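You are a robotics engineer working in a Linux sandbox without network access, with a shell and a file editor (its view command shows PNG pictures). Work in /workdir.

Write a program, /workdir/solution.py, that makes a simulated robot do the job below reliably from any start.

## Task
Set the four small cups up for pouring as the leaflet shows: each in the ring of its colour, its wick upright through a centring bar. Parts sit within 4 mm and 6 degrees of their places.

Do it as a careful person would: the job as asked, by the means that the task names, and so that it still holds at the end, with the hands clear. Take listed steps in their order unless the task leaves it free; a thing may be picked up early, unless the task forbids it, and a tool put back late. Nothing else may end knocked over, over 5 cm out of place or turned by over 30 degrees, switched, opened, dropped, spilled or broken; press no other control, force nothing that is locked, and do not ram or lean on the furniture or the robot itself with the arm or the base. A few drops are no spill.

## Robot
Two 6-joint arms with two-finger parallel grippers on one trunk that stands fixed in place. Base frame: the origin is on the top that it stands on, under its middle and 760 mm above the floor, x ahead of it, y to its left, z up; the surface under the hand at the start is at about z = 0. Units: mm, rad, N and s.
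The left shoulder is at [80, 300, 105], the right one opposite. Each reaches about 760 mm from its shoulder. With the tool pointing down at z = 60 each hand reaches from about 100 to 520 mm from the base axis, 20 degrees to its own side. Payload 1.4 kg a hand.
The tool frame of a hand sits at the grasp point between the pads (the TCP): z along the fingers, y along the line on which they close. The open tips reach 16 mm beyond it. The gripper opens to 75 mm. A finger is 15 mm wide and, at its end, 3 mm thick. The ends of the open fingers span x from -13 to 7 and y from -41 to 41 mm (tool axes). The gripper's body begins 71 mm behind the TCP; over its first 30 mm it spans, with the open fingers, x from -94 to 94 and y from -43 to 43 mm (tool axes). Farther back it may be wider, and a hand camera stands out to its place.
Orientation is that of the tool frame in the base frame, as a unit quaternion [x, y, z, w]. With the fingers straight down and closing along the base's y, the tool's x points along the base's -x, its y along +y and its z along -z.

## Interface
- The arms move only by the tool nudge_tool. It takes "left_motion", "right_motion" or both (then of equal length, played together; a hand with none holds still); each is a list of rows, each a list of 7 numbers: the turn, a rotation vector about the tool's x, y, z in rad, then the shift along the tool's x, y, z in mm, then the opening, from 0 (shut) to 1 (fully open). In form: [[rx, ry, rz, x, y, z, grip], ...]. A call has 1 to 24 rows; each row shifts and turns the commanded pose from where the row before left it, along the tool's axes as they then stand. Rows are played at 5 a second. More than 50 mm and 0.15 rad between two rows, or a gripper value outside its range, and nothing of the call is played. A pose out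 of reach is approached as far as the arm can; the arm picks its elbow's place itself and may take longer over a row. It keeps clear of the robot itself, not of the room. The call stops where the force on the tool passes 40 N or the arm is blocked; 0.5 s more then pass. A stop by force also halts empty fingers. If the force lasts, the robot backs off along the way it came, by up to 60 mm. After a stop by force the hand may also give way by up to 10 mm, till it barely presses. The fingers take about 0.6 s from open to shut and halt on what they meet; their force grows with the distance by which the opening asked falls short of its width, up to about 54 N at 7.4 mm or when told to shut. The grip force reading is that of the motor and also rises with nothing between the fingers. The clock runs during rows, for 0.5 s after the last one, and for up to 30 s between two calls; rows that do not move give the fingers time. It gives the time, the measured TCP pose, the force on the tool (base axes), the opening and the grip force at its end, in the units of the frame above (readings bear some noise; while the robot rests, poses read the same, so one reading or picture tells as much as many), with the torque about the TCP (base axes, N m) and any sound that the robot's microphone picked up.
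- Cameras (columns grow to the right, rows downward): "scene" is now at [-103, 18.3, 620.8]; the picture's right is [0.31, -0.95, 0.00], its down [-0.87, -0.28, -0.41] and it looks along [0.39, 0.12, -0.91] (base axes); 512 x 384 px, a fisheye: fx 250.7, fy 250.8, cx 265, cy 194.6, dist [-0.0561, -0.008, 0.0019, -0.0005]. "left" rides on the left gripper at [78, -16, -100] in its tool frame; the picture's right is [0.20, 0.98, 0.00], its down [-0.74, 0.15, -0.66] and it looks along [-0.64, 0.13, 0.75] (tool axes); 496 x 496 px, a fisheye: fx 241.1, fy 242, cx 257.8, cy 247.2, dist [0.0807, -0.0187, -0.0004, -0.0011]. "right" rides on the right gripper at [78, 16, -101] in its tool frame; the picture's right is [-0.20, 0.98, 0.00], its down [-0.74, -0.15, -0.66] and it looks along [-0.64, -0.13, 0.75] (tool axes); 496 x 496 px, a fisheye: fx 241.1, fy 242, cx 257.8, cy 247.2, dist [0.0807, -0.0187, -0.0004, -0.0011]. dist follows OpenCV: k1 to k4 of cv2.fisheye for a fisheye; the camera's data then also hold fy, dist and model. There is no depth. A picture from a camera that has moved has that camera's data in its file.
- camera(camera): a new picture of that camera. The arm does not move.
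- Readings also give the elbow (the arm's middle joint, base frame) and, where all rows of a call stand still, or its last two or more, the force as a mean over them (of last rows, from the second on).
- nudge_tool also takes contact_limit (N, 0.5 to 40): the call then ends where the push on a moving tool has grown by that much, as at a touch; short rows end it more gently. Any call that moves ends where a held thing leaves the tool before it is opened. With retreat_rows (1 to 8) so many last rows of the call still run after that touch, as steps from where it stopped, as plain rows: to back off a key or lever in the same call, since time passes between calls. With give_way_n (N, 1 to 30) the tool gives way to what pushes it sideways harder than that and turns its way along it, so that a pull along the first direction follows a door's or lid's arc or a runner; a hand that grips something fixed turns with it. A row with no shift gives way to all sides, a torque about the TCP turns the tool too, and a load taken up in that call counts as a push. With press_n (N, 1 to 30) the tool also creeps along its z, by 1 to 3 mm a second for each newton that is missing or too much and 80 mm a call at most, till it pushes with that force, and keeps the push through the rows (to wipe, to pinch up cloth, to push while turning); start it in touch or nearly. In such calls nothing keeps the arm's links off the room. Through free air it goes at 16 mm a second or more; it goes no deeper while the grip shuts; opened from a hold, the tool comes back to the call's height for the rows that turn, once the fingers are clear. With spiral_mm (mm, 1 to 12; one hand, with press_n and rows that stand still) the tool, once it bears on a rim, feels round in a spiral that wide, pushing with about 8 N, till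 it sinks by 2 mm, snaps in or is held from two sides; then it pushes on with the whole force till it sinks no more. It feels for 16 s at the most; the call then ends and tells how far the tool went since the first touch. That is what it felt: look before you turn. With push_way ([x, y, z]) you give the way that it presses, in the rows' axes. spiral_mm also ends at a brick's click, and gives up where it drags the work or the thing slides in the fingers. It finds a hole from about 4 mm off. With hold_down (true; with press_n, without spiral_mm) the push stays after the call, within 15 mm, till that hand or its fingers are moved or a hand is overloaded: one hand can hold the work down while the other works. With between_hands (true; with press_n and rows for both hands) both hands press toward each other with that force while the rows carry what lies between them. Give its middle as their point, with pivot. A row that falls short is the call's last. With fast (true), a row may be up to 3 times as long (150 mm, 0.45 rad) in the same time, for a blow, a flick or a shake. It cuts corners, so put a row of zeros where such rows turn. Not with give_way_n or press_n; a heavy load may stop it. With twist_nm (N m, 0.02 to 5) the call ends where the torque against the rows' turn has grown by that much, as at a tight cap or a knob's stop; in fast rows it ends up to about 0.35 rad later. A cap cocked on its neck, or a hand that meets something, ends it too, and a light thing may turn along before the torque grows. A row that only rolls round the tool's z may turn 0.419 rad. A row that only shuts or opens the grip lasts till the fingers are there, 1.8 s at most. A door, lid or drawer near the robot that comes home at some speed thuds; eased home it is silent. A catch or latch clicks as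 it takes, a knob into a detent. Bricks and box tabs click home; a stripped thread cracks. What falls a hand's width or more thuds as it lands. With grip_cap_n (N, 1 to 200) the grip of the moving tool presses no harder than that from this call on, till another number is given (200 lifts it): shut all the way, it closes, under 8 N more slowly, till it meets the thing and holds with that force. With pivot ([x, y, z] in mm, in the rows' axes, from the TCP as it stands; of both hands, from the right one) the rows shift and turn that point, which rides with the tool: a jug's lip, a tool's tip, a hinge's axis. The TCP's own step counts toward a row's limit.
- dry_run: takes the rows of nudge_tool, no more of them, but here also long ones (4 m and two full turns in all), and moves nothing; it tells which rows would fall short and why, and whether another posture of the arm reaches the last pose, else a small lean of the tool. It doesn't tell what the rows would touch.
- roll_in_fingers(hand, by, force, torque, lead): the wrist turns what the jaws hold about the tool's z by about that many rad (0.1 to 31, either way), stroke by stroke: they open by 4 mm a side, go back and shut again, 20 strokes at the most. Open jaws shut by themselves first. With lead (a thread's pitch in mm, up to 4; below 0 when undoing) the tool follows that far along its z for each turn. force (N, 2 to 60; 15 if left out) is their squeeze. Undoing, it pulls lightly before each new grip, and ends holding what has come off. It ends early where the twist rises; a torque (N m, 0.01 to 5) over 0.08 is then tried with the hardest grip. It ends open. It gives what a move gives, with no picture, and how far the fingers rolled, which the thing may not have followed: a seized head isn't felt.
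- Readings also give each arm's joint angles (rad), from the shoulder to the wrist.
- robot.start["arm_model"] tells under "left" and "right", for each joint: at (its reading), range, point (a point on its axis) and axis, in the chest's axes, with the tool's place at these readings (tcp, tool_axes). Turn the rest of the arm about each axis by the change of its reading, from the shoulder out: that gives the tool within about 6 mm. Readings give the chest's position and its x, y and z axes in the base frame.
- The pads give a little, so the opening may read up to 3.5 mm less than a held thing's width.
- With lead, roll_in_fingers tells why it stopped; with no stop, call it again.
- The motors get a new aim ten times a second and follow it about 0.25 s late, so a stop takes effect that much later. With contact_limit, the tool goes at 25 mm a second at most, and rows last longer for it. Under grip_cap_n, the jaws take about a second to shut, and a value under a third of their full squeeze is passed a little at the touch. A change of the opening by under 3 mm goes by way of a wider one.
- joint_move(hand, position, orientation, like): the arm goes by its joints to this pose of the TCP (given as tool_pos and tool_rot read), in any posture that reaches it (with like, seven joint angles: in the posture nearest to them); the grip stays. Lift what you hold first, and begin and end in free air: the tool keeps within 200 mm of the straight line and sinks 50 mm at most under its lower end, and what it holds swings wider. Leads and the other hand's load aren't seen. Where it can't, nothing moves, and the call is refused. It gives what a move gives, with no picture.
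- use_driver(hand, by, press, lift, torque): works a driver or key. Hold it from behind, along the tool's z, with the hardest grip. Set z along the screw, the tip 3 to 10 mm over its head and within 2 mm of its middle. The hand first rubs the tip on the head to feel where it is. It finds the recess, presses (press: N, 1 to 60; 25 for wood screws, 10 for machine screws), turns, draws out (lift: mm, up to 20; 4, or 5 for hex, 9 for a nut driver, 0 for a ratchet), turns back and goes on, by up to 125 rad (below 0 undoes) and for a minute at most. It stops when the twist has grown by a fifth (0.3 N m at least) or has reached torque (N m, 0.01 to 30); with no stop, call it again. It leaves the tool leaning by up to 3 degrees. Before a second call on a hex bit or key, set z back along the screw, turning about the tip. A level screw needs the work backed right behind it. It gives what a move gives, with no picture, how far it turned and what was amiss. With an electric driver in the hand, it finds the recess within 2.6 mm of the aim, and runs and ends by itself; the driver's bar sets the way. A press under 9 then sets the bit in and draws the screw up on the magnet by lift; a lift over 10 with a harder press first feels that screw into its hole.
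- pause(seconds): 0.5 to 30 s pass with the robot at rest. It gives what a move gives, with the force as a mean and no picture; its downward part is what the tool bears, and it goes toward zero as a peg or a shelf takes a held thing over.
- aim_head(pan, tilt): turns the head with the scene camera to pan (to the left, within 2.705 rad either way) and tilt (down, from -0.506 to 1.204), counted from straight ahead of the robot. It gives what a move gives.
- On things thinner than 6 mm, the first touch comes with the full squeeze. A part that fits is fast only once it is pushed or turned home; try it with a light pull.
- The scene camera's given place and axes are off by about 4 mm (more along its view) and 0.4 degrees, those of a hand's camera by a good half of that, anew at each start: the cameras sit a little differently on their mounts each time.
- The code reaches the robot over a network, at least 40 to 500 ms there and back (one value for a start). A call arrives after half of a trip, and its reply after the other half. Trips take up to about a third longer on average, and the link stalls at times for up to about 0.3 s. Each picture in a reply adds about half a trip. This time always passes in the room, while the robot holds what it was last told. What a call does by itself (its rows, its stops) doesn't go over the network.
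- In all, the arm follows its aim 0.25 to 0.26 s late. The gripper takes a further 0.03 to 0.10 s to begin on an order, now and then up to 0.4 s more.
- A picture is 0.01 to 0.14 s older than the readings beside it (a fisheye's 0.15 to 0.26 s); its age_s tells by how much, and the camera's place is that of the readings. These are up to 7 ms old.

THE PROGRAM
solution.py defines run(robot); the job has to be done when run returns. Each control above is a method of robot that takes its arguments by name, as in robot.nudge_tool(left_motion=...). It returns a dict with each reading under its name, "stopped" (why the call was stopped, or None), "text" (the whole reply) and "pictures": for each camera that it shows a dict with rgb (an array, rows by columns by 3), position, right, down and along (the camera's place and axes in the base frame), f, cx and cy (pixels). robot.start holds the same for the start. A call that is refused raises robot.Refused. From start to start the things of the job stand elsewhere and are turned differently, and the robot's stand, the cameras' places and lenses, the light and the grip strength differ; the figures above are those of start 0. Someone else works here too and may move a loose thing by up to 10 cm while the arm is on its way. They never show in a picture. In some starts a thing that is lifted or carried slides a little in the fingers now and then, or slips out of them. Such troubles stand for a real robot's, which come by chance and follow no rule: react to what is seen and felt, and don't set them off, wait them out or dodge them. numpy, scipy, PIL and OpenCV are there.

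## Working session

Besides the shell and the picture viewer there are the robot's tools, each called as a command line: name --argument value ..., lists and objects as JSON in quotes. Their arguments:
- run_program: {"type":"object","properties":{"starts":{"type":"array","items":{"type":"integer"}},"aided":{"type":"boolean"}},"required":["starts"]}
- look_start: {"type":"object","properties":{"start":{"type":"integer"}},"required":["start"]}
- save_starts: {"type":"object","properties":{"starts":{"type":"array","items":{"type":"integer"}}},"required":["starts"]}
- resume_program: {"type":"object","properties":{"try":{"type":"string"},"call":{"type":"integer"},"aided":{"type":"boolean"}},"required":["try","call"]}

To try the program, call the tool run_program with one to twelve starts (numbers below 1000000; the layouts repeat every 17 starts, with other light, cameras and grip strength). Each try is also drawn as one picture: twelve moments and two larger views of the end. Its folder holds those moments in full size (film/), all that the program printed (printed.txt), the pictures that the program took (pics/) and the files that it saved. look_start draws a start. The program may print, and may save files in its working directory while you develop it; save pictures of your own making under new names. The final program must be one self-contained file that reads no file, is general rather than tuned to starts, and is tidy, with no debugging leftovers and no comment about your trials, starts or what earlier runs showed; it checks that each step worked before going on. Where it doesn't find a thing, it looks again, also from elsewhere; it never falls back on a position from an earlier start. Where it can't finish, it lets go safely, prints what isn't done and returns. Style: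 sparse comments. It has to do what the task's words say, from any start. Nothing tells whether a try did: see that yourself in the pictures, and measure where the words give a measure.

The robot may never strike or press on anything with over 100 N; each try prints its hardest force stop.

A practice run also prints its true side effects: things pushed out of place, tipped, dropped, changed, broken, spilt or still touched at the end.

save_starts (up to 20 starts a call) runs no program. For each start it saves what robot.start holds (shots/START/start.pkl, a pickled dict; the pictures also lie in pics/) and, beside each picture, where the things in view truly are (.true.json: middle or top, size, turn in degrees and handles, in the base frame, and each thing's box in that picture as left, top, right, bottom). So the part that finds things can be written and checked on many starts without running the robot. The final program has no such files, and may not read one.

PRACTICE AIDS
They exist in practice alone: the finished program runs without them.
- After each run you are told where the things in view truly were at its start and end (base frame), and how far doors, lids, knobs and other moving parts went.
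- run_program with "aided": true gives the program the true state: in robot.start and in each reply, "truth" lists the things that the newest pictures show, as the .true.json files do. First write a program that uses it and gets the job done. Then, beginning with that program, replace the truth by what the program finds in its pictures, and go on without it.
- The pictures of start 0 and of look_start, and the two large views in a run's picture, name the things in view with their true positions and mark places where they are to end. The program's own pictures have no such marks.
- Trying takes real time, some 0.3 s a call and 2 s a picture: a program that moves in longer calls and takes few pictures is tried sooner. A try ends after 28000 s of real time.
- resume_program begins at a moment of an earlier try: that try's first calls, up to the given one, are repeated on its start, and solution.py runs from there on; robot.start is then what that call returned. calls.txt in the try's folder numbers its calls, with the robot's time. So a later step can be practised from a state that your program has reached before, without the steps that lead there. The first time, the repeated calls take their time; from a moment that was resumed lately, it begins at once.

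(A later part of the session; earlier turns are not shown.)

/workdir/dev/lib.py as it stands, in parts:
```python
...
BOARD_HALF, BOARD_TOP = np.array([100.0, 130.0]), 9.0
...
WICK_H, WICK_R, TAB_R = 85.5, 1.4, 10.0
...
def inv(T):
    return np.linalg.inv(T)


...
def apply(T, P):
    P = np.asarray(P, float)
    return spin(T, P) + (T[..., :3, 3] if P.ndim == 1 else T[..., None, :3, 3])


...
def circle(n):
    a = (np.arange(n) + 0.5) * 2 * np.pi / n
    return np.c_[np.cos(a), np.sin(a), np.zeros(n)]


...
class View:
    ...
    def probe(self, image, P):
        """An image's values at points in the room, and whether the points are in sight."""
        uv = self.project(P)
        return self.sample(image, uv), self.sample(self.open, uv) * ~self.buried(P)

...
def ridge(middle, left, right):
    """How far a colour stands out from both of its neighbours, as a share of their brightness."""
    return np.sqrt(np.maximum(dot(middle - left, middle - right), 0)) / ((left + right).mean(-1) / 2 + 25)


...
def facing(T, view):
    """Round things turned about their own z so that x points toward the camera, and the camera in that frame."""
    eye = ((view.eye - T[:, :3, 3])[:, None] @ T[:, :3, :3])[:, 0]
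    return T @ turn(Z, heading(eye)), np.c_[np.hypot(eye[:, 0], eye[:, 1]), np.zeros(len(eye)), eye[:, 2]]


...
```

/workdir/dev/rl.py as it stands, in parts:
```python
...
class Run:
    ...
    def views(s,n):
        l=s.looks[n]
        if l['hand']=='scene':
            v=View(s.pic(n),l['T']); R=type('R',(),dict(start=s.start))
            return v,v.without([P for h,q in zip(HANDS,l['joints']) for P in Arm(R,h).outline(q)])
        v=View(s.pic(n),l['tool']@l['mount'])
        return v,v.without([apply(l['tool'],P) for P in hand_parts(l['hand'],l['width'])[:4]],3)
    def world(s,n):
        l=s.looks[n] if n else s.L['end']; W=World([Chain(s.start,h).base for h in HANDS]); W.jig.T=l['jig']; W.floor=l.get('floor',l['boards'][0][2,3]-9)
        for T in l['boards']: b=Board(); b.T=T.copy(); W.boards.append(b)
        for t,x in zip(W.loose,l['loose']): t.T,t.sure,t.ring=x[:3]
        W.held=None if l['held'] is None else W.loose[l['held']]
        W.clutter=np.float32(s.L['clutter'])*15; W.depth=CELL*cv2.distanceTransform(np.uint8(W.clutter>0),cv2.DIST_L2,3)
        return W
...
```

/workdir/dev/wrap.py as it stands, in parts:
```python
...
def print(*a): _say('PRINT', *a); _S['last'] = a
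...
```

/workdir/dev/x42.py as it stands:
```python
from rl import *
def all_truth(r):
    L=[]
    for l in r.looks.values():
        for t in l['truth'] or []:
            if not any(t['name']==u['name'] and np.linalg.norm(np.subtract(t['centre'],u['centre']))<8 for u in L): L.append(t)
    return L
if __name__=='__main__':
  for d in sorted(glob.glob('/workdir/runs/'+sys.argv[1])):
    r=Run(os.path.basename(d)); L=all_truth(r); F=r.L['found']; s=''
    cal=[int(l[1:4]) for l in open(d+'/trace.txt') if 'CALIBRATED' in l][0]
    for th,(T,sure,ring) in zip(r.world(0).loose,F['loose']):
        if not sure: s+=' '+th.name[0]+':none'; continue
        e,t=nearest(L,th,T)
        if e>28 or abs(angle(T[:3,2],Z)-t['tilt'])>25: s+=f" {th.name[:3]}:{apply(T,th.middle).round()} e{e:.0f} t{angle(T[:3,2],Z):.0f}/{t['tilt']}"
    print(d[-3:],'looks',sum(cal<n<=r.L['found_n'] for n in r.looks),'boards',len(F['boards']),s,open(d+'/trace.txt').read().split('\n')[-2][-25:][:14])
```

View /workdir/dev/m.png

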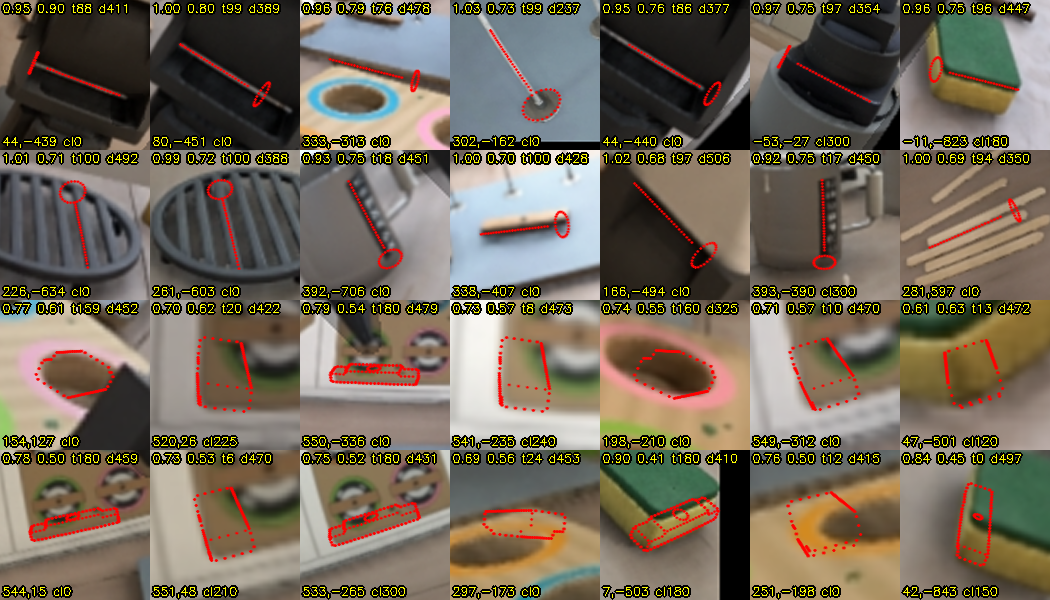

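```bash
cd /workdir/dev; cat > x45.py <<'E'
from x44 import *
runs={}; key=None
for x in R:
    if (x['run'],x['n'])!=key:
        key=x['run'],x['n']; r=runs.setdefault(x['run'],Run(x['run'])); v=r.views(x['n'])[1]; W=r.world(x['n'])
    x['off']=min(np.linalg.norm(np.maximum(np.abs(apply(inv(b.T),x['c'])[:2])-BOARD_HALF,0)) for b in W.boards)
    if x['kind']!='wick': continue
    T,eye=facing(x['T'][None],v); T=T[0]; px=np.linalg.norm(eye)/v.focal[0]
    stem=np.linspace(14,WICK_H-3,16)[:,None]*Z; g=(WICK_R+2.2*px)*Y
    m,l,rr=(v.probe(v.rgb,apply(T,stem+k*g))[0] for k in (0,-1,1))
    ext=np.array([WICK_H+5,WICK_H+9,WICK_H+13])[:,None]*Z; e=[v.probe(v.rgb,apply(T,ext+k*g))[0] for k in (0,-1,1)]
    tab=v.probe(v.rgb,apply(T,circle(10)*6))[0]; out=v.probe(v.rgb,apply(T,circle(10)*14))[0]
    x['f']=dict(light=np.median(m.mean(1)),pol=np.median((m.mean(1)+15)/((l+rr).mean(1)/2+15)),pale=v.probe('pale',apply(T,stem))[0].mean(),
      wood=v.probe('wood',apply(T,stem))[0].mean(),side=np.median(np.linalg.norm(l-rr,axis=1)/((l+rr).mean(1)/2+25)),cont=ridge(*e).mean()/(ridge(m,l,rr).mean()+.02),
      tabpale=v.probe('pale',apply(T,circle(10)*6))[0].mean(),tabl=tab.mean(),tabc=np.median(np.linalg.norm(tab-out,axis=1))/(out.mean()+25),outvar=out.std(0).mean()/(out.mean()+25),
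      rel=np.median(m.mean(1))/np.percentile(v.rgb.mean(-1)[v.open>0],70))
pickle.dump(R,open('cand.pkl','wb'))
C=[x for x in R if x['kind']=='wick' and x['ok'] and x['seen']>.5 and x['sup']>.45]
TP=[x for x in C if x['tp']]; FP=[x for x in C if not x['near']]
for k in TP[0]['f']: print(f'{k:8s}',np.percentile([x['f'][k] for x in TP],[1,5,50,95,99]),np.percentile([x['f'][k] for x in FP],[5,25,50,75,95]))
print(np.percentile([x['tilt'] for x in TP],[50,90,100]),np.percentile([x['off'] for x in TP],[50,90,100]),np.percentile([x['drop'] for x in TP],[0,50,100]))
E
python x45.py
```

```text
light    [100.62 112.85 148.89 208.51 242.9 ] [ 23.78  35.98  56.13  88.42 158.6 ]
pol      [0.59 0.71 1.12 1.47 1.53] [0.46 0.54 0.65 0.78 1.49]
pale     [0.7 0.8 1.  1.  1. ] [0.   0.07 0.6  0.96 1.  ]
wood     [-0.36 -0.23  0.06  0.46  0.51] [-0.17  0.23  0.49  0.86  1.29]
side     [0.01 0.02 0.04 0.17 0.23] [0.07 0.2  0.38 0.64 1.09]
cont     [0.   0.   0.02 0.3  0.62] [0.   0.01 0.16 0.81 1.1 ]
tabpale  [0.56 0.94 1.   1.   1.  ] [0.   0.32 0.67 0.93 1.  ]
tabl     [ 88.74  99.63 184.52 246.94 248.44] [ 36.62  63.77  85.13 105.24 149.29]
tabc     [0.04 0.19 0.47 1.   1.18] [0.13 0.21 0.32 0.43 0.63]
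outvar   [0.01 0.01 0.03 0.18 0.58] [0.09 0.15 0.19 0.24 0.38]
rel      [0.56 0.69 0.95 1.36 1.43] [0.16 0.24 0.35 0.56 1.04]
[0.84 1.71 2.52] [0. 0. 0.] [-0.02  0.16  0.42]
```

```bash
cd /workdir; ls; wc -l src/*.py; cat build.sh
```

```text
build.sh
dev
pics
runs
shots
solution.py
src
start0
  180 src/a_geom.py
  241 src/b_view.py
  268 src/c_things.py
  238 src/d_arm.py
   79 src/e_room.py
  207 src/f_world.py
   94 src/g_plan.py
  469 src/h_job.py
 1776 total
#!/bin/bash
# ./build.sh [final]  -> solution.py ; always refreshes dev/lib.py
cd /workdir
python - "$1" <<'P'
import glob,sys
s="\n\n\n".join(open(f).read().strip("\n") for f in sorted(glob.glob("src/?_*.py")))+"\n"
open("dev/lib.py","w").write(s)
if sys.argv[1]=="final": open("solution.py","w").write(s)
elif sys.argv[1]=="dev": open("solution.py","w").write(s+"\n\n"+open("dev/wrap.py").read())
P
```

```bash
cd /workdir; cat src/f_world.py
```

```text
# ---------------------------------------------------------------- what is where

class World:
    """The things of the job, where they were last seen, and the search for them in pictures."""

    def __init__(self, bases):
        self.rng = np.random.default_rng(0)
        self.bases = np.array(bases)
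        self.jig, self.boards = Jig(), []
        self.cups, self.wicks, self.bars = [Cup(c) for c in RINGS], [Wick() for _ in RINGS], [Bar() for _ in RINGS]
        self.stages = self.cups, self.wicks, self.bars
        self.loose = self.cups + self.wicks + self.bars
        self.clutter = self.depth = np.zeros(CELLS, np.float32)
        self.held = None
        # The table's height as the hand last saw it; the arms' remaining errors make it vary from place to place.
        self.floor = 0.0

    def known(self, *besides):
        return [thing for thing in (self.jig, *self.boards, *self.loose)
                if thing.T is not None and thing is not self.held and thing not in besides]

    def seated(self, ring):
        return [thing for thing in self.loose if thing.ring == ring]

    def place(self, thing, ring):
        return self.jig.T @ shift(self.jig.rings[ring] + thing.place)

    def off_place(self, thing, ring):
        return np.linalg.norm(thing.centre - apply(self.place(thing, ring), thing.middle))

    def on_jig(self, thing):
        return (np.abs(apply(inv(self.jig.T), thing.centre)[:2]) < JIG_HALF).all()

    def in_cup(self, thing):
        return thing in self.wicks and any(cup.ring and self.off_place(thing, cup.ring) < CUP_MOUTH for cup in self.cups)

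    def move_jig(self, T):
        for thing in self.known(self.jig, *self.boards):
            if self.on_jig(thing):
                thing.T = T @ inv(self.jig.T) @ thing.T
        self.jig.T = T

    def map_clutter(self, view):
        self.clutter = clutter_in(view, self.known())
        self.depth = CELL * cv2.distanceTransform(np.uint8(self.clutter > 0), cv2.DIST_L2, 3)

    def settler(self, thing):
        """A function that lowers or lifts poses of a thing until it touches what is below."""
        parts = []
        if thing in self.loose:
            parts = [apply(slab.T, slab.hull * [0.97, 0.97, 1]) for slab in (*self.boards, self.jig)]
            parts += [apply(self.jig.T, at + circle(16) * (POCKET_R + 2) - POCKET * Z) for at in self.jig.rings.values()]
            for cup in self.cups:
                if cup.ring and cup is not thing:
                    parts += [cup.outline, apply(cup.T, circle(16) * (CUP_MOUTH - 4) + CUP_FLOOR * Z)]
        ground = raster(parts, self.floor)

        def settle(T):
            P = apply(T, thing.hull)
            return shift((lookup(ground, P) - P[..., 2]).max(-1)[..., None] * Z) @ T
        return settle

    def toward(self, thing, view):
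        """A view without what stands between the camera and a thing."""
        far = np.linalg.norm(thing.centre - view.eye) if thing in self.loose else np.inf
        others = [other for other in self.known(thing) if other.sure and other.outline[:, 2].max() > thing.outline[:, 2].min() + 3]
        around = [other for other in others if np.linalg.norm((other.centre - thing.centre)[:2]) < 20 and far < np.inf]
        view = view.without([other.outline for other in others
                             if other not in around and np.linalg.norm(other.centre - view.eye) < far])
        view.holes = [(apply(self.jig.T, at), POCKET_R + 1) for at in self.jig.rings.values()] * (thing in self.cups)
        if thing in self.wicks:
            view = view.without([apply(other.T, P) for other in around if other in self.cups for P in Cup.bead], 1)
            view.holes = [(apply(other.T, CUP_H * Z), CUP_MOUTH - 1) for other in around if other in self.cups]
            view.holes += [(apply(other.T, BAR_H * Z), 5) for other in around if other in self.bars]
        if thing in self.cups:
            view = view.without([other.outline for other in around if other in self.bars])
        return view

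    def refine(self, thing, views, T):
        """The edge fit of a resting thing, tried again level if it is nearly so."""
        fit = fit_one(thing, views, T, np.array([8, 8, 2.5, 4, 4, 6]))
        ups = thing.rests[:, 2, :3] if isinstance(thing, Bar) else thing.rests[:1, 2, :3]
        up = ups[np.argmin(angle(ups, fit.T[2, :3]))]
        tilt = angle(up, fit.T[2, :3])
        if tilt > 14:
            return fit
        level = about(apply(fit.T, thing.middle), align(spin(fit.T, up), Z)) @ fit.T
        drop, ray = (self.settler(thing)(level) - level)[2, 3], level[:3, 3] - views[-1].eye
        settled = shift(ray * drop / ray[2]) @ level
        if isinstance(thing, Wick) and abs(drop) < 16:
            return fit_one(thing, views, settled, np.array([6, 6, 0.3, 1.2, 1.2, 5]), reaches=(4, 3, 2, 2))
        for T in [settled] * bool(abs(drop) < 5) + [level]:
            other = fit_one(thing, views, T, np.array([6, 6, 1.5, 0.5, 0.5, 5]), reaches=(4, 3, 2, 2))
            if other.support > fit.support - (0.08 if tilt < 4.5 else 0.05):
                return other
        return other if tilt < 4.5 else fit

    def plausible(self, P):
        """Whether loose things can be at these points: within reach, and neither on the robot nor deep in clutter."""
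        reach = np.linalg.norm(P[..., None, :] - self.bases, axis=-1).min(-1)
        return (reach < 580) & (reach > 55) & (np.linalg.norm(P[..., :2], axis=-1) > 55) & (lookup(self.depth, P) < 60)

    def candidates(self, thing, view, near, radius):
        """Distinct poses at which a thing may lie, with their scores, best first."""
        settle = self.settler(thing)
        T = propose(thing, view, near, radius, self.rng, settle, 12000)
        if thing in self.loose:
            T = T[self.plausible(apply(T, thing.middle))]
        if not len(T):
            return []
        T, scores = climb(thing, [view], T, thing.spread, self.rng, settle)
        centres, found = apply(T, thing.middle), []
        for i in range(len(T)):
            if all(np.linalg.norm(centres[i] - centres[j]) > 12 or abs(T[i, :3, 2] @ T[j, :3, 2]) < 0.9 for j in found):
                found.append(i)
        return [(T[i], scores[i]) for i in found]

    def search(self, thing, view, near, radius):
        """Looks for a loose thing round a point, leaving out those that are accounted for."""
        others = [other for other in self.known(thing) if other.sure]
        view = view.without([other.outline for other in others if not (thing in self.wicks and other in self.cups)])
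        view.holes = [(apply(cup.T, CUP_H * Z), CUP_MOUTH - 3) for cup in self.cups if cup.ring and thing in self.wicks]
        fits = [(self.refine(thing, [view], T), score) for T, score in self.candidates(thing, view, near, radius)[:5]
                if score > thing.least_score]
        fits = [(fit.support + 0.5 * score, fit.T) for fit, score in fits 
                if fit.support > thing.least_support + 0.04 and fit.seen > 0.5 and self.plausible(apply(fit.T, thing.middle))]
        if fits:
            thing.T, thing.sure = max(fits, key=lambda fit: fit[0])[1], True
        return bool(fits)

    def nudged(self, thing, views, T):
        """The best coarse pose of a thing that lies as at T, up to a finger's width away."""
        x = self.rng.normal(size=(1500, 6)) * [7, 7, 2, 0.5, 0.5, 3]
        x[::3, 3:5] *= 30 if self.on_jig(thing) else 1
        tries = about(T[:3, 3], pose(np.radians(x[:, 3:]), x[:, :3])) @ T
        return climb(thing, views, tries, np.array([2, 2, 0.5, 1, 1, 2]), self.rng, keep=10, rounds=5)[0][0]

    def track(self, thing, *views, leeway=0.0):
        """Updates a thing that lies about where it was; says whether it does."""
        views = [self.toward(thing, view) for view in views]
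        fit, other = (self.refine(thing, views, T) for T in (thing.T, self.nudged(thing, views, thing.T)))
        if other.support > fit.support + 0.04:
            fit = other
        good = fit.support > thing.least_support - leeway and fit.seen > 0.45
        if good:
            thing.T = fit.T
        return good

    def level(self, view, point):
        """Takes the table's height at a point from the nearest board."""
        for board in sorted(self.boards, key=lambda board: np.linalg.norm(board.centre - point))[:1]:
            fit = fit_one(board, [self.toward(board, view)], board.T, np.array([8, 8, 3, 1, 1, 2]),
                          reaches=(16, 12, 8, 6, 4, 3, 2, 2))
            if fit.support > 0.45 and fit.seen > 0.2:
                height = apply(fit.T, np.clip(apply(inv(fit.T), point), -200, 200) * [1, 1, 0])[2]
                self.floor = np.clip(height - BOARD_TOP, -12, 12)
                board.T = shift(fit.T[:3, 3]) @ turn(Z, heading(fit.T[:3, 0]))
        for board in self.boards:
            board.T[2, 3] = self.floor + BOARD_TOP

    def track_jig(self, view):
        """Fits the jig with the cups that sit in it, and searches for it if it has been moved."""
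        def attempt(T):
            sights = [(self.jig, np.eye(4), self.toward(self.jig, view))]
            sights += [(cup, inv(self.jig.T) @ self.place(cup, cup.ring), self.toward(cup, view)) for cup in self.cups if cup.ring]
            fit = fit_edges(sights, T, np.array([3, 3, 1.5, 0.4, 0.4, 1]))
            return fit.T if fit.support > 0.4 and fit.seen > 0.1 else None

        before = self.jig.T
        T = attempt(before)
        if T is None:
            for guess, _ in self.candidates(self.jig, view, before[:3, 3], 160)[:2]:
                self.move_jig(guess)
                T = attempt(guess) if T is None else T
        self.move_jig(before if T is None else T)
        return T is not None

    def shows(self, view, thing):
        upper = thing.outline[thing.outline[:, 2] >= thing.centre[2]]
        return np.linalg.norm(thing.centre - view.eye) < 350 and self.toward(thing, view).probe("pale", upper)[1].mean() > 0.5

    def judge(self, thing, ring, views):
        """Whether views show a thing in its place in a ring, and a bar with the wick through it."""
        if self.off_place(thing, ring) > 3:
            thing.T = self.place(thing, ring)
        views = [view for view in views if self.shows(view, thing)][-thing.sides - 1:]
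        if len(views) < thing.sides:
            return False
        thing.sure = self.track(thing, *views, leeway=0.07)
        miss = inv(self.place(thing, ring)) @ thing.T
        turned = thing in self.bars and abs(miss[1, 0]) > np.sin(np.radians(4.5))
        placed = thing.sure and self.off_place(thing, ring) < (5 if thing in self.cups else 3.2) and angle(miss[:3, 2], Z) < 4.5
        thing.ring = ring if placed and not turned else None
        if not thing.ring or thing not in self.bars:
            return bool(thing.ring)
        wick = min(self.wicks, key=lambda wick: self.off_place(wick, ring))
        T = shift((thing.centre - wick.centre) * [1, 1, 0]) @ wick.T
        stub = fit_one(Stub(), [self.toward(wick, view) for view in views], T, np.ones(6), reaches=(3, 2, 2))
        wick.ring = ring if stub.support > 0.35 else None
        return bool(wick.ring)

    def refresh(self, view, *besides):
        """Updates the things off the jig that a view shows from close by."""
        for thing in self.known(*besides):
            if (thing.sure and not self.on_jig(thing) and np.linalg.norm(thing.centre - view.eye) < 350
                    and view.probe("pale", thing.outline)[1].mean() > 0.3):
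                self.track(thing, view)
```

```bash
cd /workdir; cat src/h_job.py
```

```text
# ---------------------------------------------------------------- the job

AHEAD = np.array([250.0, 0, 0])
HIGH, CRUISE = 50, 110
MOST_STEPS, MOST_SETBACKS = 70, 20


def apart(A, B):
    """How far two poses differ, in mm at the hand's size."""
    return np.linalg.norm((A - B)[:3] * [60, 60, 60, 1])


class Job:
    def __init__(self, robot):
        self.robot = robot
        self.arms = left, right = [Arm(robot, hand) for hand in HANDS]
        left.other, right.other = right, left
        self.world = World([arm.chain.base for arm in self.arms])
        self.head_error = np.eye(4)
        self.busy = left
        self.planner = self.seat = self.taken = None
        self.snags = self.setbacks = 0
        self.doubted = set()

    # ------------------------------------------------------------ moving

    def travel(self, arm, target, height=0, opening=None):
        """Takes the hand up, across and down to a height above a tool pose, as low as is safe."""
        if arm is not self.busy:
            self.park()
            self.busy = arm
        held = self.world.held
        down = arm.ascent(target, np.r_[np.linspace(0, height, 6), height + np.arange(10, 240, 10)])
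        if not len(down):
            raise Setback(f"out of the {arm.hand} arm's reach")
        down = down[min(5, len(down) - 1):]
        now, goal = arm.tool, arm.chain.forward(down[0])
        if apart(shift((now - goal)[2, 3] * Z) @ goal, now) < 25:
            return arm.move((arm.line(goal), 18), opening=opening)
        up = np.vstack([arm.joints, arm.ascent(now, np.arange(10, 240, 10))])
        room = room_for(arm, self.world)
        points = np.vstack(hand_parts(arm.hand, opening or arm.width))[::2]
        if held:
            points = np.vstack([points, apply(self.seat, held.hull)])
        t, levels = np.linspace(0, 1, 25)[:, None], np.arange(min(now[2, 3], goal[2, 3], 280), 290, 10)

        def route(level, tuck, bow):
            i, j = (int(np.clip((level - T[2, 3]) / 10, 0, len(q) - 1)) for T, q in ((now, up), (goal, down)))
            across = up[i] + t * (down[j] - up[i])
            across += np.sin(np.pi * t) * (tuck * (arm.home - across) * (np.arange(6) > 0) + bow)
            T = arm.chain.forward(across)
            P = apply(T, points)
            lack = (np.maximum(lookup(room.far, P) + 16, 0 if held else CRUISE) - P[..., 2]).max()
            clash = (lookup(room.near, P) - P[..., 2]).max() > 0 or arm.solve(T[2:-2])[1].min() < -0.06
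            detour = (i + j) / 10 + 2 * tuck + 3 * np.linalg.norm(bow)
            return clash, detour + 0.3 * np.clip(lack, 0, 60) + 100 * room.intrusion(P).mean(), i, j, across

        routes = [route(level, tuck, np.zeros(6)) for level in levels for tuck in (0, 0.4, 0.8)]
        if all(clash or cost > 12 for clash, cost, *_ in routes):
            rng = self.world.rng
            routes += [route(rng.choice(levels), rng.random(), bow) for bow in rng.normal(size=(150, 6)) * 0.35]
        clash, _, i, j, across = min(routes, key=lambda route: route[:2])
        if clash:
            raise Setback(f"no free way for the {arm.hand} arm")
        arm.move((up[1:i + 1], 25), (across, 30 if held else 42), (down[:j][::-1], 22), opening=opening)

    def visit(self, arm, q):
        """Takes a hand toward a viewpoint; if it does not get there, it can still look from where it is."""
        with suppress(Setback):
            self.travel(arm, arm.chain.forward(q), opening=FULL)

    def park(self):
        home = self.busy.chain.forward(self.busy.home)
        if apart(self.busy.tool, home) > 40:
            self.travel(self.busy, home, opening=FULL)

    def withdraw(self, arm, height, more=0):
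        """Draws the hand off what is between the fingers, then lifts it some more."""
        T = arm.tool
        off = arm.rise(T, np.linspace(0, height, 7)[1:], way_up(T))
        if len(off):
            further = arm.ascent(arm.chain.forward(off[-1]), np.arange(10, more + 1, 10)) if more else []
            arm.move((off, 11), (further, 22))

    def approach(self, plan, lift, look, replan, opening=None):
        """Hovers high and then low over a planned pose, planning anew after each look, until the plan is steady."""
        height = HIGH
        for count in range(7):
            if plan.cost == np.inf:
                break
            self.travel(plan.arm, plan.tool, lift(plan) + height, opening)
            look(plan)
            before, plan = plan, replan(plan)
            change = apart(plan.tool, before.tool) if plan.cost < np.inf and plan.arm is before.arm else np.inf
            if change < max(8, 3 * count + 3) and not height:
                return plan
            height = 0 if change < 25 else HIGH
        raise Setback("the hand finds no way in")

    # ------------------------------------------------------------ looking

    def overview(self):
        picture = self.robot.camera(camera="scene")["pictures"]["scene"]
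        T = from_axes([picture[axis] for axis in ("right", "down", "along")], picture["position"])
        return View(picture, self.head_error @ T).without([P for arm in self.arms for P in arm.outline(arm.joints)])

    def viewpoints(self, arm, targets, farthest, past=(55, 0, 16), slant=55):
        """Joint angles of safe poses from which the hand's camera sees the targets, past a point of the tool."""
        rng, count = self.world.rng, len(targets)
        yaw, pitch, roll = rng.uniform([-70, -5, -60], [70, 60, 60], (count, 3)).T
        sight = arm.mount[:3, 3] + rng.uniform(210, farthest, (count, 1)) * unit(past - arm.mount[:3, 3])
        tools = tool_pose(targets, heading(targets - arm.chain.base) + yaw, pitch, roll) @ shift(-sight)
        q, margin = arm.solve(tools)
        q, tools = q[margin > 0.1], tools[margin > 0.1]
        room, P = room_for(arm, self.world), apply(tools, np.vstack(hand_parts(arm.hand, FULL))[::2])
        safe = (P[..., 2] > np.maximum(lookup(room.far, P) + 30, CRUISE + 15)).all(1) & (room.intrusion(P) == 0)
        safe &= angle(spin(tools, sight[0] - arm.mount[:3, 3]), -Z) < slant
        return q[safe & (np.linalg.norm((tools[:, :3, 3] - arm.chain.base)[:, :2], axis=1) > 190)]

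    def survey(self):
        """Finds the jig, the boards, the cups and the clutter from above."""
        world = self.world
        for arm in self.arms:
            for _ in range(3):
                with suppress(Setback):
                    arm.move((arm.ascent(arm.tool, np.linspace(10, 90, 9)), 20), (arm.home, 42))
                    break
        for pan, tilt in ((0, 1.0), (0.35, 1.15), (-0.35, 0.9)):
            self.robot.aim_head(pan=pan, tilt=tilt)
            view = self.overview()
            for T, score in world.candidates(world.jig, view, AHEAD, 450)[:1]:
                if score > 0.3:
                    world.jig.T = fit_one(world.jig, [view], T, np.array([8, 8, 0.5, 0.2, 0.2, 4])).T
            if world.jig.T is not None:
                break
        else:
            raise Setback("the jig is nowhere to be seen")
        for board in (Board(), Board()):
            rest = view.without([thing.outline for thing in world.known()])
            for T, score in world.candidates(board, rest, AHEAD, 520)[:1]:
                board.T = fit_one(board, [rest], T, np.array([8, 8, 0.01, 0.01, 0.01, 3])).T
                world.boards += [board] * bool(score > 0.25)
        world.map_clutter(view)
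        for cup in world.cups:
            world.search(cup, view.without([world.jig.outline]), AHEAD, 700)
        world.map_clutter(view)
        return view

    def calibrate(self):
        """Shows the jig to each hand's camera in unlike postures, and from that corrects the arms' readings."""
        world, shots = self.world, []
        for arm in self.arms:
            options = self.viewpoints(arm, np.tile(world.jig.centre, (2500, 1)), 400)
            if not len(options):
                raise Setback(f"the {arm.hand} hand has no view of the jig")
            chosen = [options[np.argmin(np.abs(options - np.median(options, 0)).sum(1))]]
            views, shots = [], shots + [[]]
            while len(shots[-1]) < 7 and len(views) < 12:
                self.visit(arm, chosen[-1])
                whole, view = arm.look()
                views.append(whole.seen_from(MOUNTS[arm.hand]))
                x = world.rng.normal(size=(3000, 6)) * [22, 22, 10, 2, 2, 4]
                T = about(world.jig.centre, pose(np.radians(x[:, 3:]), x[:, :3])) @ world.jig.T
                T = climb(world.jig, [view], T, np.array([5, 5, 5, 2, 2, 2]), world.rng, keep=20)[0][0]
                fit = fit_one(world.jig, [view], T, np.array([30, 30, 30, 10, 10, 10]))
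                if fit.support > 0.45 and fit.seen > 0.45:
                    shots[-1].append((arm.reading, arm.command, inv(view.T) @ fit.T, whitening(fit, view.eye)))
                unlike = np.linalg.norm((options[:, None] - chosen) * [1, 1.3, 1.3, 1.3, 1, 0.5], axis=-1)
                chosen.append(options[np.argmax(unlike.min(1))])
            if len(shots[-1]) < 3:
                raise Setback(f"the {arm.hand} hand's camera does not find the jig")
            fit = fit_one(Fingers(), views, np.eye(4), np.array([2, 2, 2, 0.01, 0.01, 0.01]), reaches=(10, 10, 8, 6, 4, 3, 2, 2))
            if fit.support > 0.4:
                arm.mount = inv(fit.T) @ arm.mount
        self.head_error = calibrate(self.arms, shots, world.jig.T) @ inv(world.jig.T)
        for thing in world.known():
            thing.T = self.head_error @ thing.T

    def likely_place(self, thing):
        """Where a thing was last seen; else the board where its like stand, or the one that the cups leave free."""
        world = self.world
        if thing.T is not None:
            return thing.centre
        cups = np.mean([cup.centre for cup in world.cups if cup.sure] or [AHEAD], 0)
        boards = sorted((board.centre for board in world.boards), key=lambda at: np.linalg.norm(at - cups)) or [AHEAD]
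        return boards[0 if thing in world.cups else -1]

    def explore(self, wanted, looks=10):
        """Looks for things with the hands' cameras, each time where most is left to be seen."""
        world = self.world
        points = grid(np.arange(-20, 561, 40), np.arange(-680, 681, 40), [20])
        unseen = 1 - 0.9 * (lookup(world.clutter, points) > 100)
        for _ in range(looks):
            missing = [thing for thing in wanted if not thing.sure]
            if not missing:
                return
            interest = unseen * sum(np.exp(-np.linalg.norm(points - self.likely_place(thing), axis=1) / 100) for thing in missing)
            options = []
            for arm in self.arms:
                for q in self.viewpoints(arm, world.rng.choice(points, 700, p=interest / interest.sum()), 320):
                    c = apply(inv(arm.chain.forward(q)), points) - arm.mount[:3, 3]
                    sight = (ramp(-np.linalg.norm(c, axis=1), -480, -270) * (np.abs(c[:, 1]) < 0.9 * c[:, 2])
                             * (np.abs(c[:, 0] + 0.17 * c[:, 2]) < 0.3 * c[:, 2]))
                    options.append((sight @ interest * (1 if arm is self.busy else 0.8), arm, q, sight))
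            _, arm, q, sight = max(options, key=lambda option: option[0])
            unseen = unseen * (1 - 0.9 * sight)
            self.visit(arm, q)
            view = self.busy.look()[1]
            world.level(view, view.on_level(view.middle, 0))
            world.refresh(view)
            absent = set()
            for thing in missing:
                if thing.seed not in absent and not world.search(thing, view, view.eye, 450):
                    absent.add(thing.seed)

    def go_round(self, thing, eyes):
        """Takes a hand to where its camera sees a thing on the jig freely, and from a new side."""
        target, options = thing.centre * [1, 1, 0] + (thing.outline[:, 2].max() - 12) * Z, []
        for arm in self.arms:
            q = self.viewpoints(arm, np.tile(target, (2500, 1)), 300, (45 if thing.slant < 50 else 5, 0, 16), 70)
            ways = apply(arm.chain.forward(q), arm.mount[:3, 3]) - target
            P = target + unit(ways)[:, None] * np.arange(45, 200, 8)[:, None]
            costs = (np.abs(angle(ways, Z) - thing.slant) / 7 + np.linalg.norm(ways, axis=1) / 100 + 1.2 * (arm is not self.busy)
                     + 3 * (lookup(room_for(arm, self.world).near, P) > P[..., 2]).any(1))
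            for age, eye in enumerate(eyes[::-1]):
                costs += 3 * 0.5 ** age * np.cos(np.radians(heading(ways) - heading(eye - target))) ** 2
            options += [(cost, arm, joints) for cost, joints in zip(costs, q)]
        if options:
            self.visit(*min(options, key=lambda option: option[0])[1:])

    def confirm(self, rings, here=True):
        """Looks from side after side until things are seen in their rings; says whether all are."""
        world, views, eyes = self.world, [], []
        for _ in range(2 + len(rings) * next(iter(rings)).sides):
            if eyes or not here:
                self.go_round(next(iter(rings)), eyes)
            view, before = self.busy.look()[1], world.jig.T
            eyes.append(view.eye)
            if world.track_jig(view):
                views = [old.seen_from(world.jig.T @ inv(before) @ old.T) for old in views[-3:]] + [view]
                rings = {thing: ring for thing, ring in rings.items() if not world.judge(thing, ring, views)}
            if not rings:
                return True
        return False

    def find(self, thing, view):
        """Updates a thing from a close view, searching round about if it is not where it was."""
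        world = self.world
        if world.on_jig(thing):
            world.track_jig(view)
        else:
            world.level(view, thing.centre)
        if not world.in_cup(thing) and not world.track(thing, view):
            thing.sure = False
            if not world.search(thing, view, thing.centre, 140):
                raise Setback(f"the {thing.name} is not where it was")

    def feel(self, arm, whole):
        """Updates how the held thing sits in the fingers; says whether the picture shows that plainly."""
        world, thing = self.world, self.world.held
        if not arm.holds:
            raise Setback(f"the {thing.name} has left the fingers")
        view = whole.seen_from(arm.mount).without(hand_parts(arm.hand, arm.width)[:4], 1)
        if thing in world.cups:
            view = view.narrowed(np.clip((arm.width + 3) / (2 * CUP_MOUTH), 0.7, 1))
        slack = np.array([2, 0.5, 2, 1.5, 3, 1.5])
        x = world.rng.normal(size=(3000, 6)) * [6, 0.4, 6, 1.5, 22, 1.5]
        T = about(8 * Z, pose(np.radians(x[:, 3:]), x[:, :3])) @ self.taken
        T = climb(thing, [view], T, np.array([2, 0.1, 2, 0.5, 4, 0.5]), world.rng, keep=12, rounds=6)[0]
        fit, slid = (max((fit_one(thing, [view], guess, slack, pivot=8 * Z) for guess in guesses), key=lambda fit: fit.support)
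                     for guesses in (shift(thing.shifts) @ self.taken, T[::4]))
        if slid.support > max(fit.support + 0.15, thing.least_support):
            fit, self.taken = slid, slid.T
        if fit.support > 0.7 * thing.least_support:
            self.seat = fit.T
        return fit.support > thing.least_support

    # ------------------------------------------------------------ handling

    def fetch(self, planner, plan):
        """Takes a thing and lifts it."""
        world, thing = self.world, planner.thing

        def lift(plan):
            return max(thing.outline[:, 2].max() - plan.tool[2, 3] + 26, 28)

        def look(plan):
            view = plan.arm.look()[1]
            self.find(thing, view)
            world.refresh(view, thing)

        plan = self.approach(plan, lift, look, planner.pick, FULL)
        arm, way = plan.arm, way_up(plan.tool)
        over = arm.chain.forward(arm.rise(plan.tool, np.linspace(0, lift(plan), 6), way)[-1])
        arm.move((arm.line(over), 10), opening=thing.opening)
        arm.aim(over, 8 * Z, 1.5)
        arm.move((arm.rise(plan.tool, np.linspace(0, lift(plan), 6), way)[::-1], 9))
        arm.aim(plan.tool, 8 * Z, 1.3)
        self.doubted |= {ring for ring in RINGS if world.off_place(thing, ring) < 50}
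        thing.ring = None
        arm.grip(*[0] * 7, grip_cap_n=thing.force)
        if not arm.holds:
            arm.grip(thing.opening)
            thing.sure = False
            raise Setback(f"the fingers missed the {thing.name}")
        self.seat = self.taken = shift(-apply(inv(arm.tool) @ plan.tool, 8 * Z)[1] * Y) @ inv(arm.tool) @ plan.outcome
        world.held, self.planner, self.snags = thing, planner, 0
        self.withdraw(arm, lift(plan) if thing.outline[:, 2].min() < world.floor + BOARD_TOP + 6 else 30)

    def lower(self, plan, top, bottom, aside=0):
        """Aims the held thing from a height over its planned pose and takes it down; returns the tool's aim there."""
        arm, foot, heights = plan.arm, self.seat[:3, 3], np.linspace(bottom, top, 9)
        path = arm.rise(plan.tool, heights, Z if plan.final else way_up(plan.tool), foot, aside * ramp(heights, 0, 16)[:, None])
        if not len(path):
            raise Setback(f"out of the {arm.hand} arm's reach")
        arm.aim(arm.chain.forward(path[-1]), foot, 1.0)
        arm.move((path[::-1], 7))
        target = arm.chain.forward(path[0])
        if np.linalg.norm(arm.miss(target, foot) * [1, 1, 0.6]) > 7:
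            raise Setback(f"the {self.world.held.name} has met something on its way down")
        return target

    def deliver(self):
        """Takes the held thing to its ring or to a stay, lets go and checks how it ended."""
        world, arm, planner, thing = self.world, self.busy, self.planner, self.world.held

        def lift(plan):
            return thing.hover if plan.final else 28

        def look(plan):
            whole, view = arm.look()
            plain = self.feel(arm, whole)
            view = view.without([apply(arm.tool @ self.seat, thing.hull)], 3)
            if not plan.final:
                world.level(view, plan.outcome[:3, 3])
            elif not world.track_jig(view):
                raise Setback("the jig is not where it was")
            world.refresh(view)
            return plain

        self.feel(arm, arm.look()[0])
        plan = self.approach(planner.put(arm, self.seat), lift, look, lambda like: planner.put(arm, self.seat, like))
        if plan.final and thing in world.bars:
            # A bar is threaded on the wick, looked at again just over the rim, and not shifted once it lies on that.
            wick = min(world.wicks, key=lambda wick: world.off_place(wick, planner.ring))
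            self.lower(plan, thing.hover, 8, (apply(wick.T, WICK_H * Z) - plan.outcome[:3, 3]) * [1, 1, 0])
            plain, before, plan = look(plan), plan, planner.put(arm, self.seat, plan)
            if not (plain and plan.final and apart(plan.tool, before.tool) < 12):
                raise Setback("the bar has not slid onto the wick")
            self.lower(plan, 7, -1)
        else:
            arm.aim(self.lower(plan, lift(plan), 0), self.seat[:3, 3], 1.2)
        arm.release(thing.parting)
        thing.T, world.held = plan.outcome, None
        self.withdraw(arm, max(thing.outline[:, 2].max() - arm.tool[2, 3] + 26, 28), 30)
        arm.grip(FULL)
        for each in self.arms:
            each.caution = CAUTION
        if not plan.final:
            self.find(thing, arm.look()[1])
        elif not self.confirm({thing: planner.ring}):
            self.doubted.add(planner.ring)

    def recover(self):
        """Frees the busy hand after a setback. What it can't deliver it takes to a stay, or else sets down."""
        world, arm, thing = self.world, self.busy, self.world.held
        if thing:
            thing.T, self.snags = arm.tool @ self.seat, self.snags + 1
            if self.snags == 2:
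                self.planner = Planner(world, self.arms, thing, None)
            if arm.holds and self.snags < 4:
                return self.withdraw(arm, 30)
            drop = shift((world.settler(thing)(thing.T) - thing.T)[2, 3] * Z)
            if arm.holds and drop[2, 3] < -2:
                with suppress(Setback):
                    arm.move((arm.line(drop @ arm.tool), 8))
            thing.T, thing.sure, world.held = drop @ thing.T, False, None
            arm.release(thing.opening)
        self.withdraw(arm, 40)

    # ------------------------------------------------------------ order of work

    def next_moves(self):
        """The things to move next with their rings, best first; no ring means: out of the way."""
        world = self.world
        for k, stage in enumerate(world.stages):
            free = [thing for thing in stage if not thing.ring]
            rings = [ring for ring in RINGS if not any(thing.ring == ring for thing in stage)]
            if not rings:
                continue
            self.explore(free)
            free, moves = [thing for thing in free if thing.sure], []
            for ring in rings:
                at = apply(world.jig.T, world.jig.rings[ring])
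                blocking = {thing for thing in world.known() if thing.sure and (
                    any(thing in later for later in world.stages[k + 1:]) if thing.ring == ring else
                    not thing.ring and np.linalg.norm((thing.outline - at)[:, :2], axis=1).min() < CUP_MOUTH)}
                far = np.linalg.norm(at - np.mean([thing.centre for thing in free] or [at], 0))
                moves += [((thing.tries // 3, not blocking, -far, np.linalg.norm(thing.centre - at)), thing, ring)
                          for thing in free if blocking <= {thing} and getattr(thing, "colour", ring) == ring]
                moves += [((thing.tries // 3, 2, -thing.centre[2], 0), thing, None)
                          for thing in blocking & set(world.bars) or blocking]
            if not moves:
                raise Setback("not found: " + ", ".join(thing.name for thing in stage if not thing.sure))
            return [move[1:] for move in sorted(moves, key=lambda move: move[0])]
        return []

    def step(self):
        """Does the next move, or checks the finished work; says whether more is to be done."""
        world = self.world
        if not world.held:
            moves = self.next_moves()
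            if not moves:
                return not self.confirm({thing: thing.ring for thing in world.bars + world.cups}, False)
            for thing, ring in moves:
                if ring and world.off_place(thing, ring) < 25:
                    if self.confirm({thing: ring}, False) or not thing.sure:
                        return True
                    ring = None if thing in world.bars else ring
                elif ring in self.doubted and world.seated(ring):
                    self.doubted.remove(ring)
                    self.confirm({other: ring for other in world.seated(ring)[::-1]}, False)
                    return True
                planner = Planner(world, self.arms, thing, ring)
                plan = planner.pick()
                if plan.cost < np.inf:
                    break
            else:
                moves[0][0].sure = False
                for arm in self.arms:
                    arm.caution = max(arm.caution - 4, 2)
                raise Setback("no way to take the " + moves[0][0].name)
            thing.tries += 1
            self.fetch(planner, plan)
        self.deliver()
        return True

    def work(self):
        view = self.survey()
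        self.calibrate()
        self.explore(self.world.loose)
        self.world.map_clutter(view.seen_from(self.head_error @ view.T))
        for count in range(MOST_STEPS + 4):
            if not self.world.held and (count >= MOST_STEPS or self.setbacks > MOST_SETBACKS):
                return
            try:
                if not self.step():
                    return
            except Setback as setback:
                print(setback)
                self.setbacks += 1
                with suppress(Setback):
                    self.recover()

    def clear_hands(self):
        for _ in range(3):
            with suppress(Setback):
                return self.park()


def run(robot):
    job = Job(robot)
    try:
        job.work()
    except Setback as setback:
        print(setback)
    job.clear_hands()
    undone = [thing.name for thing in job.world.loose if not thing.ring]
    print("not in place: " + ", ".join(undone) if undone else "all cups, wicks and bars are in place")
```

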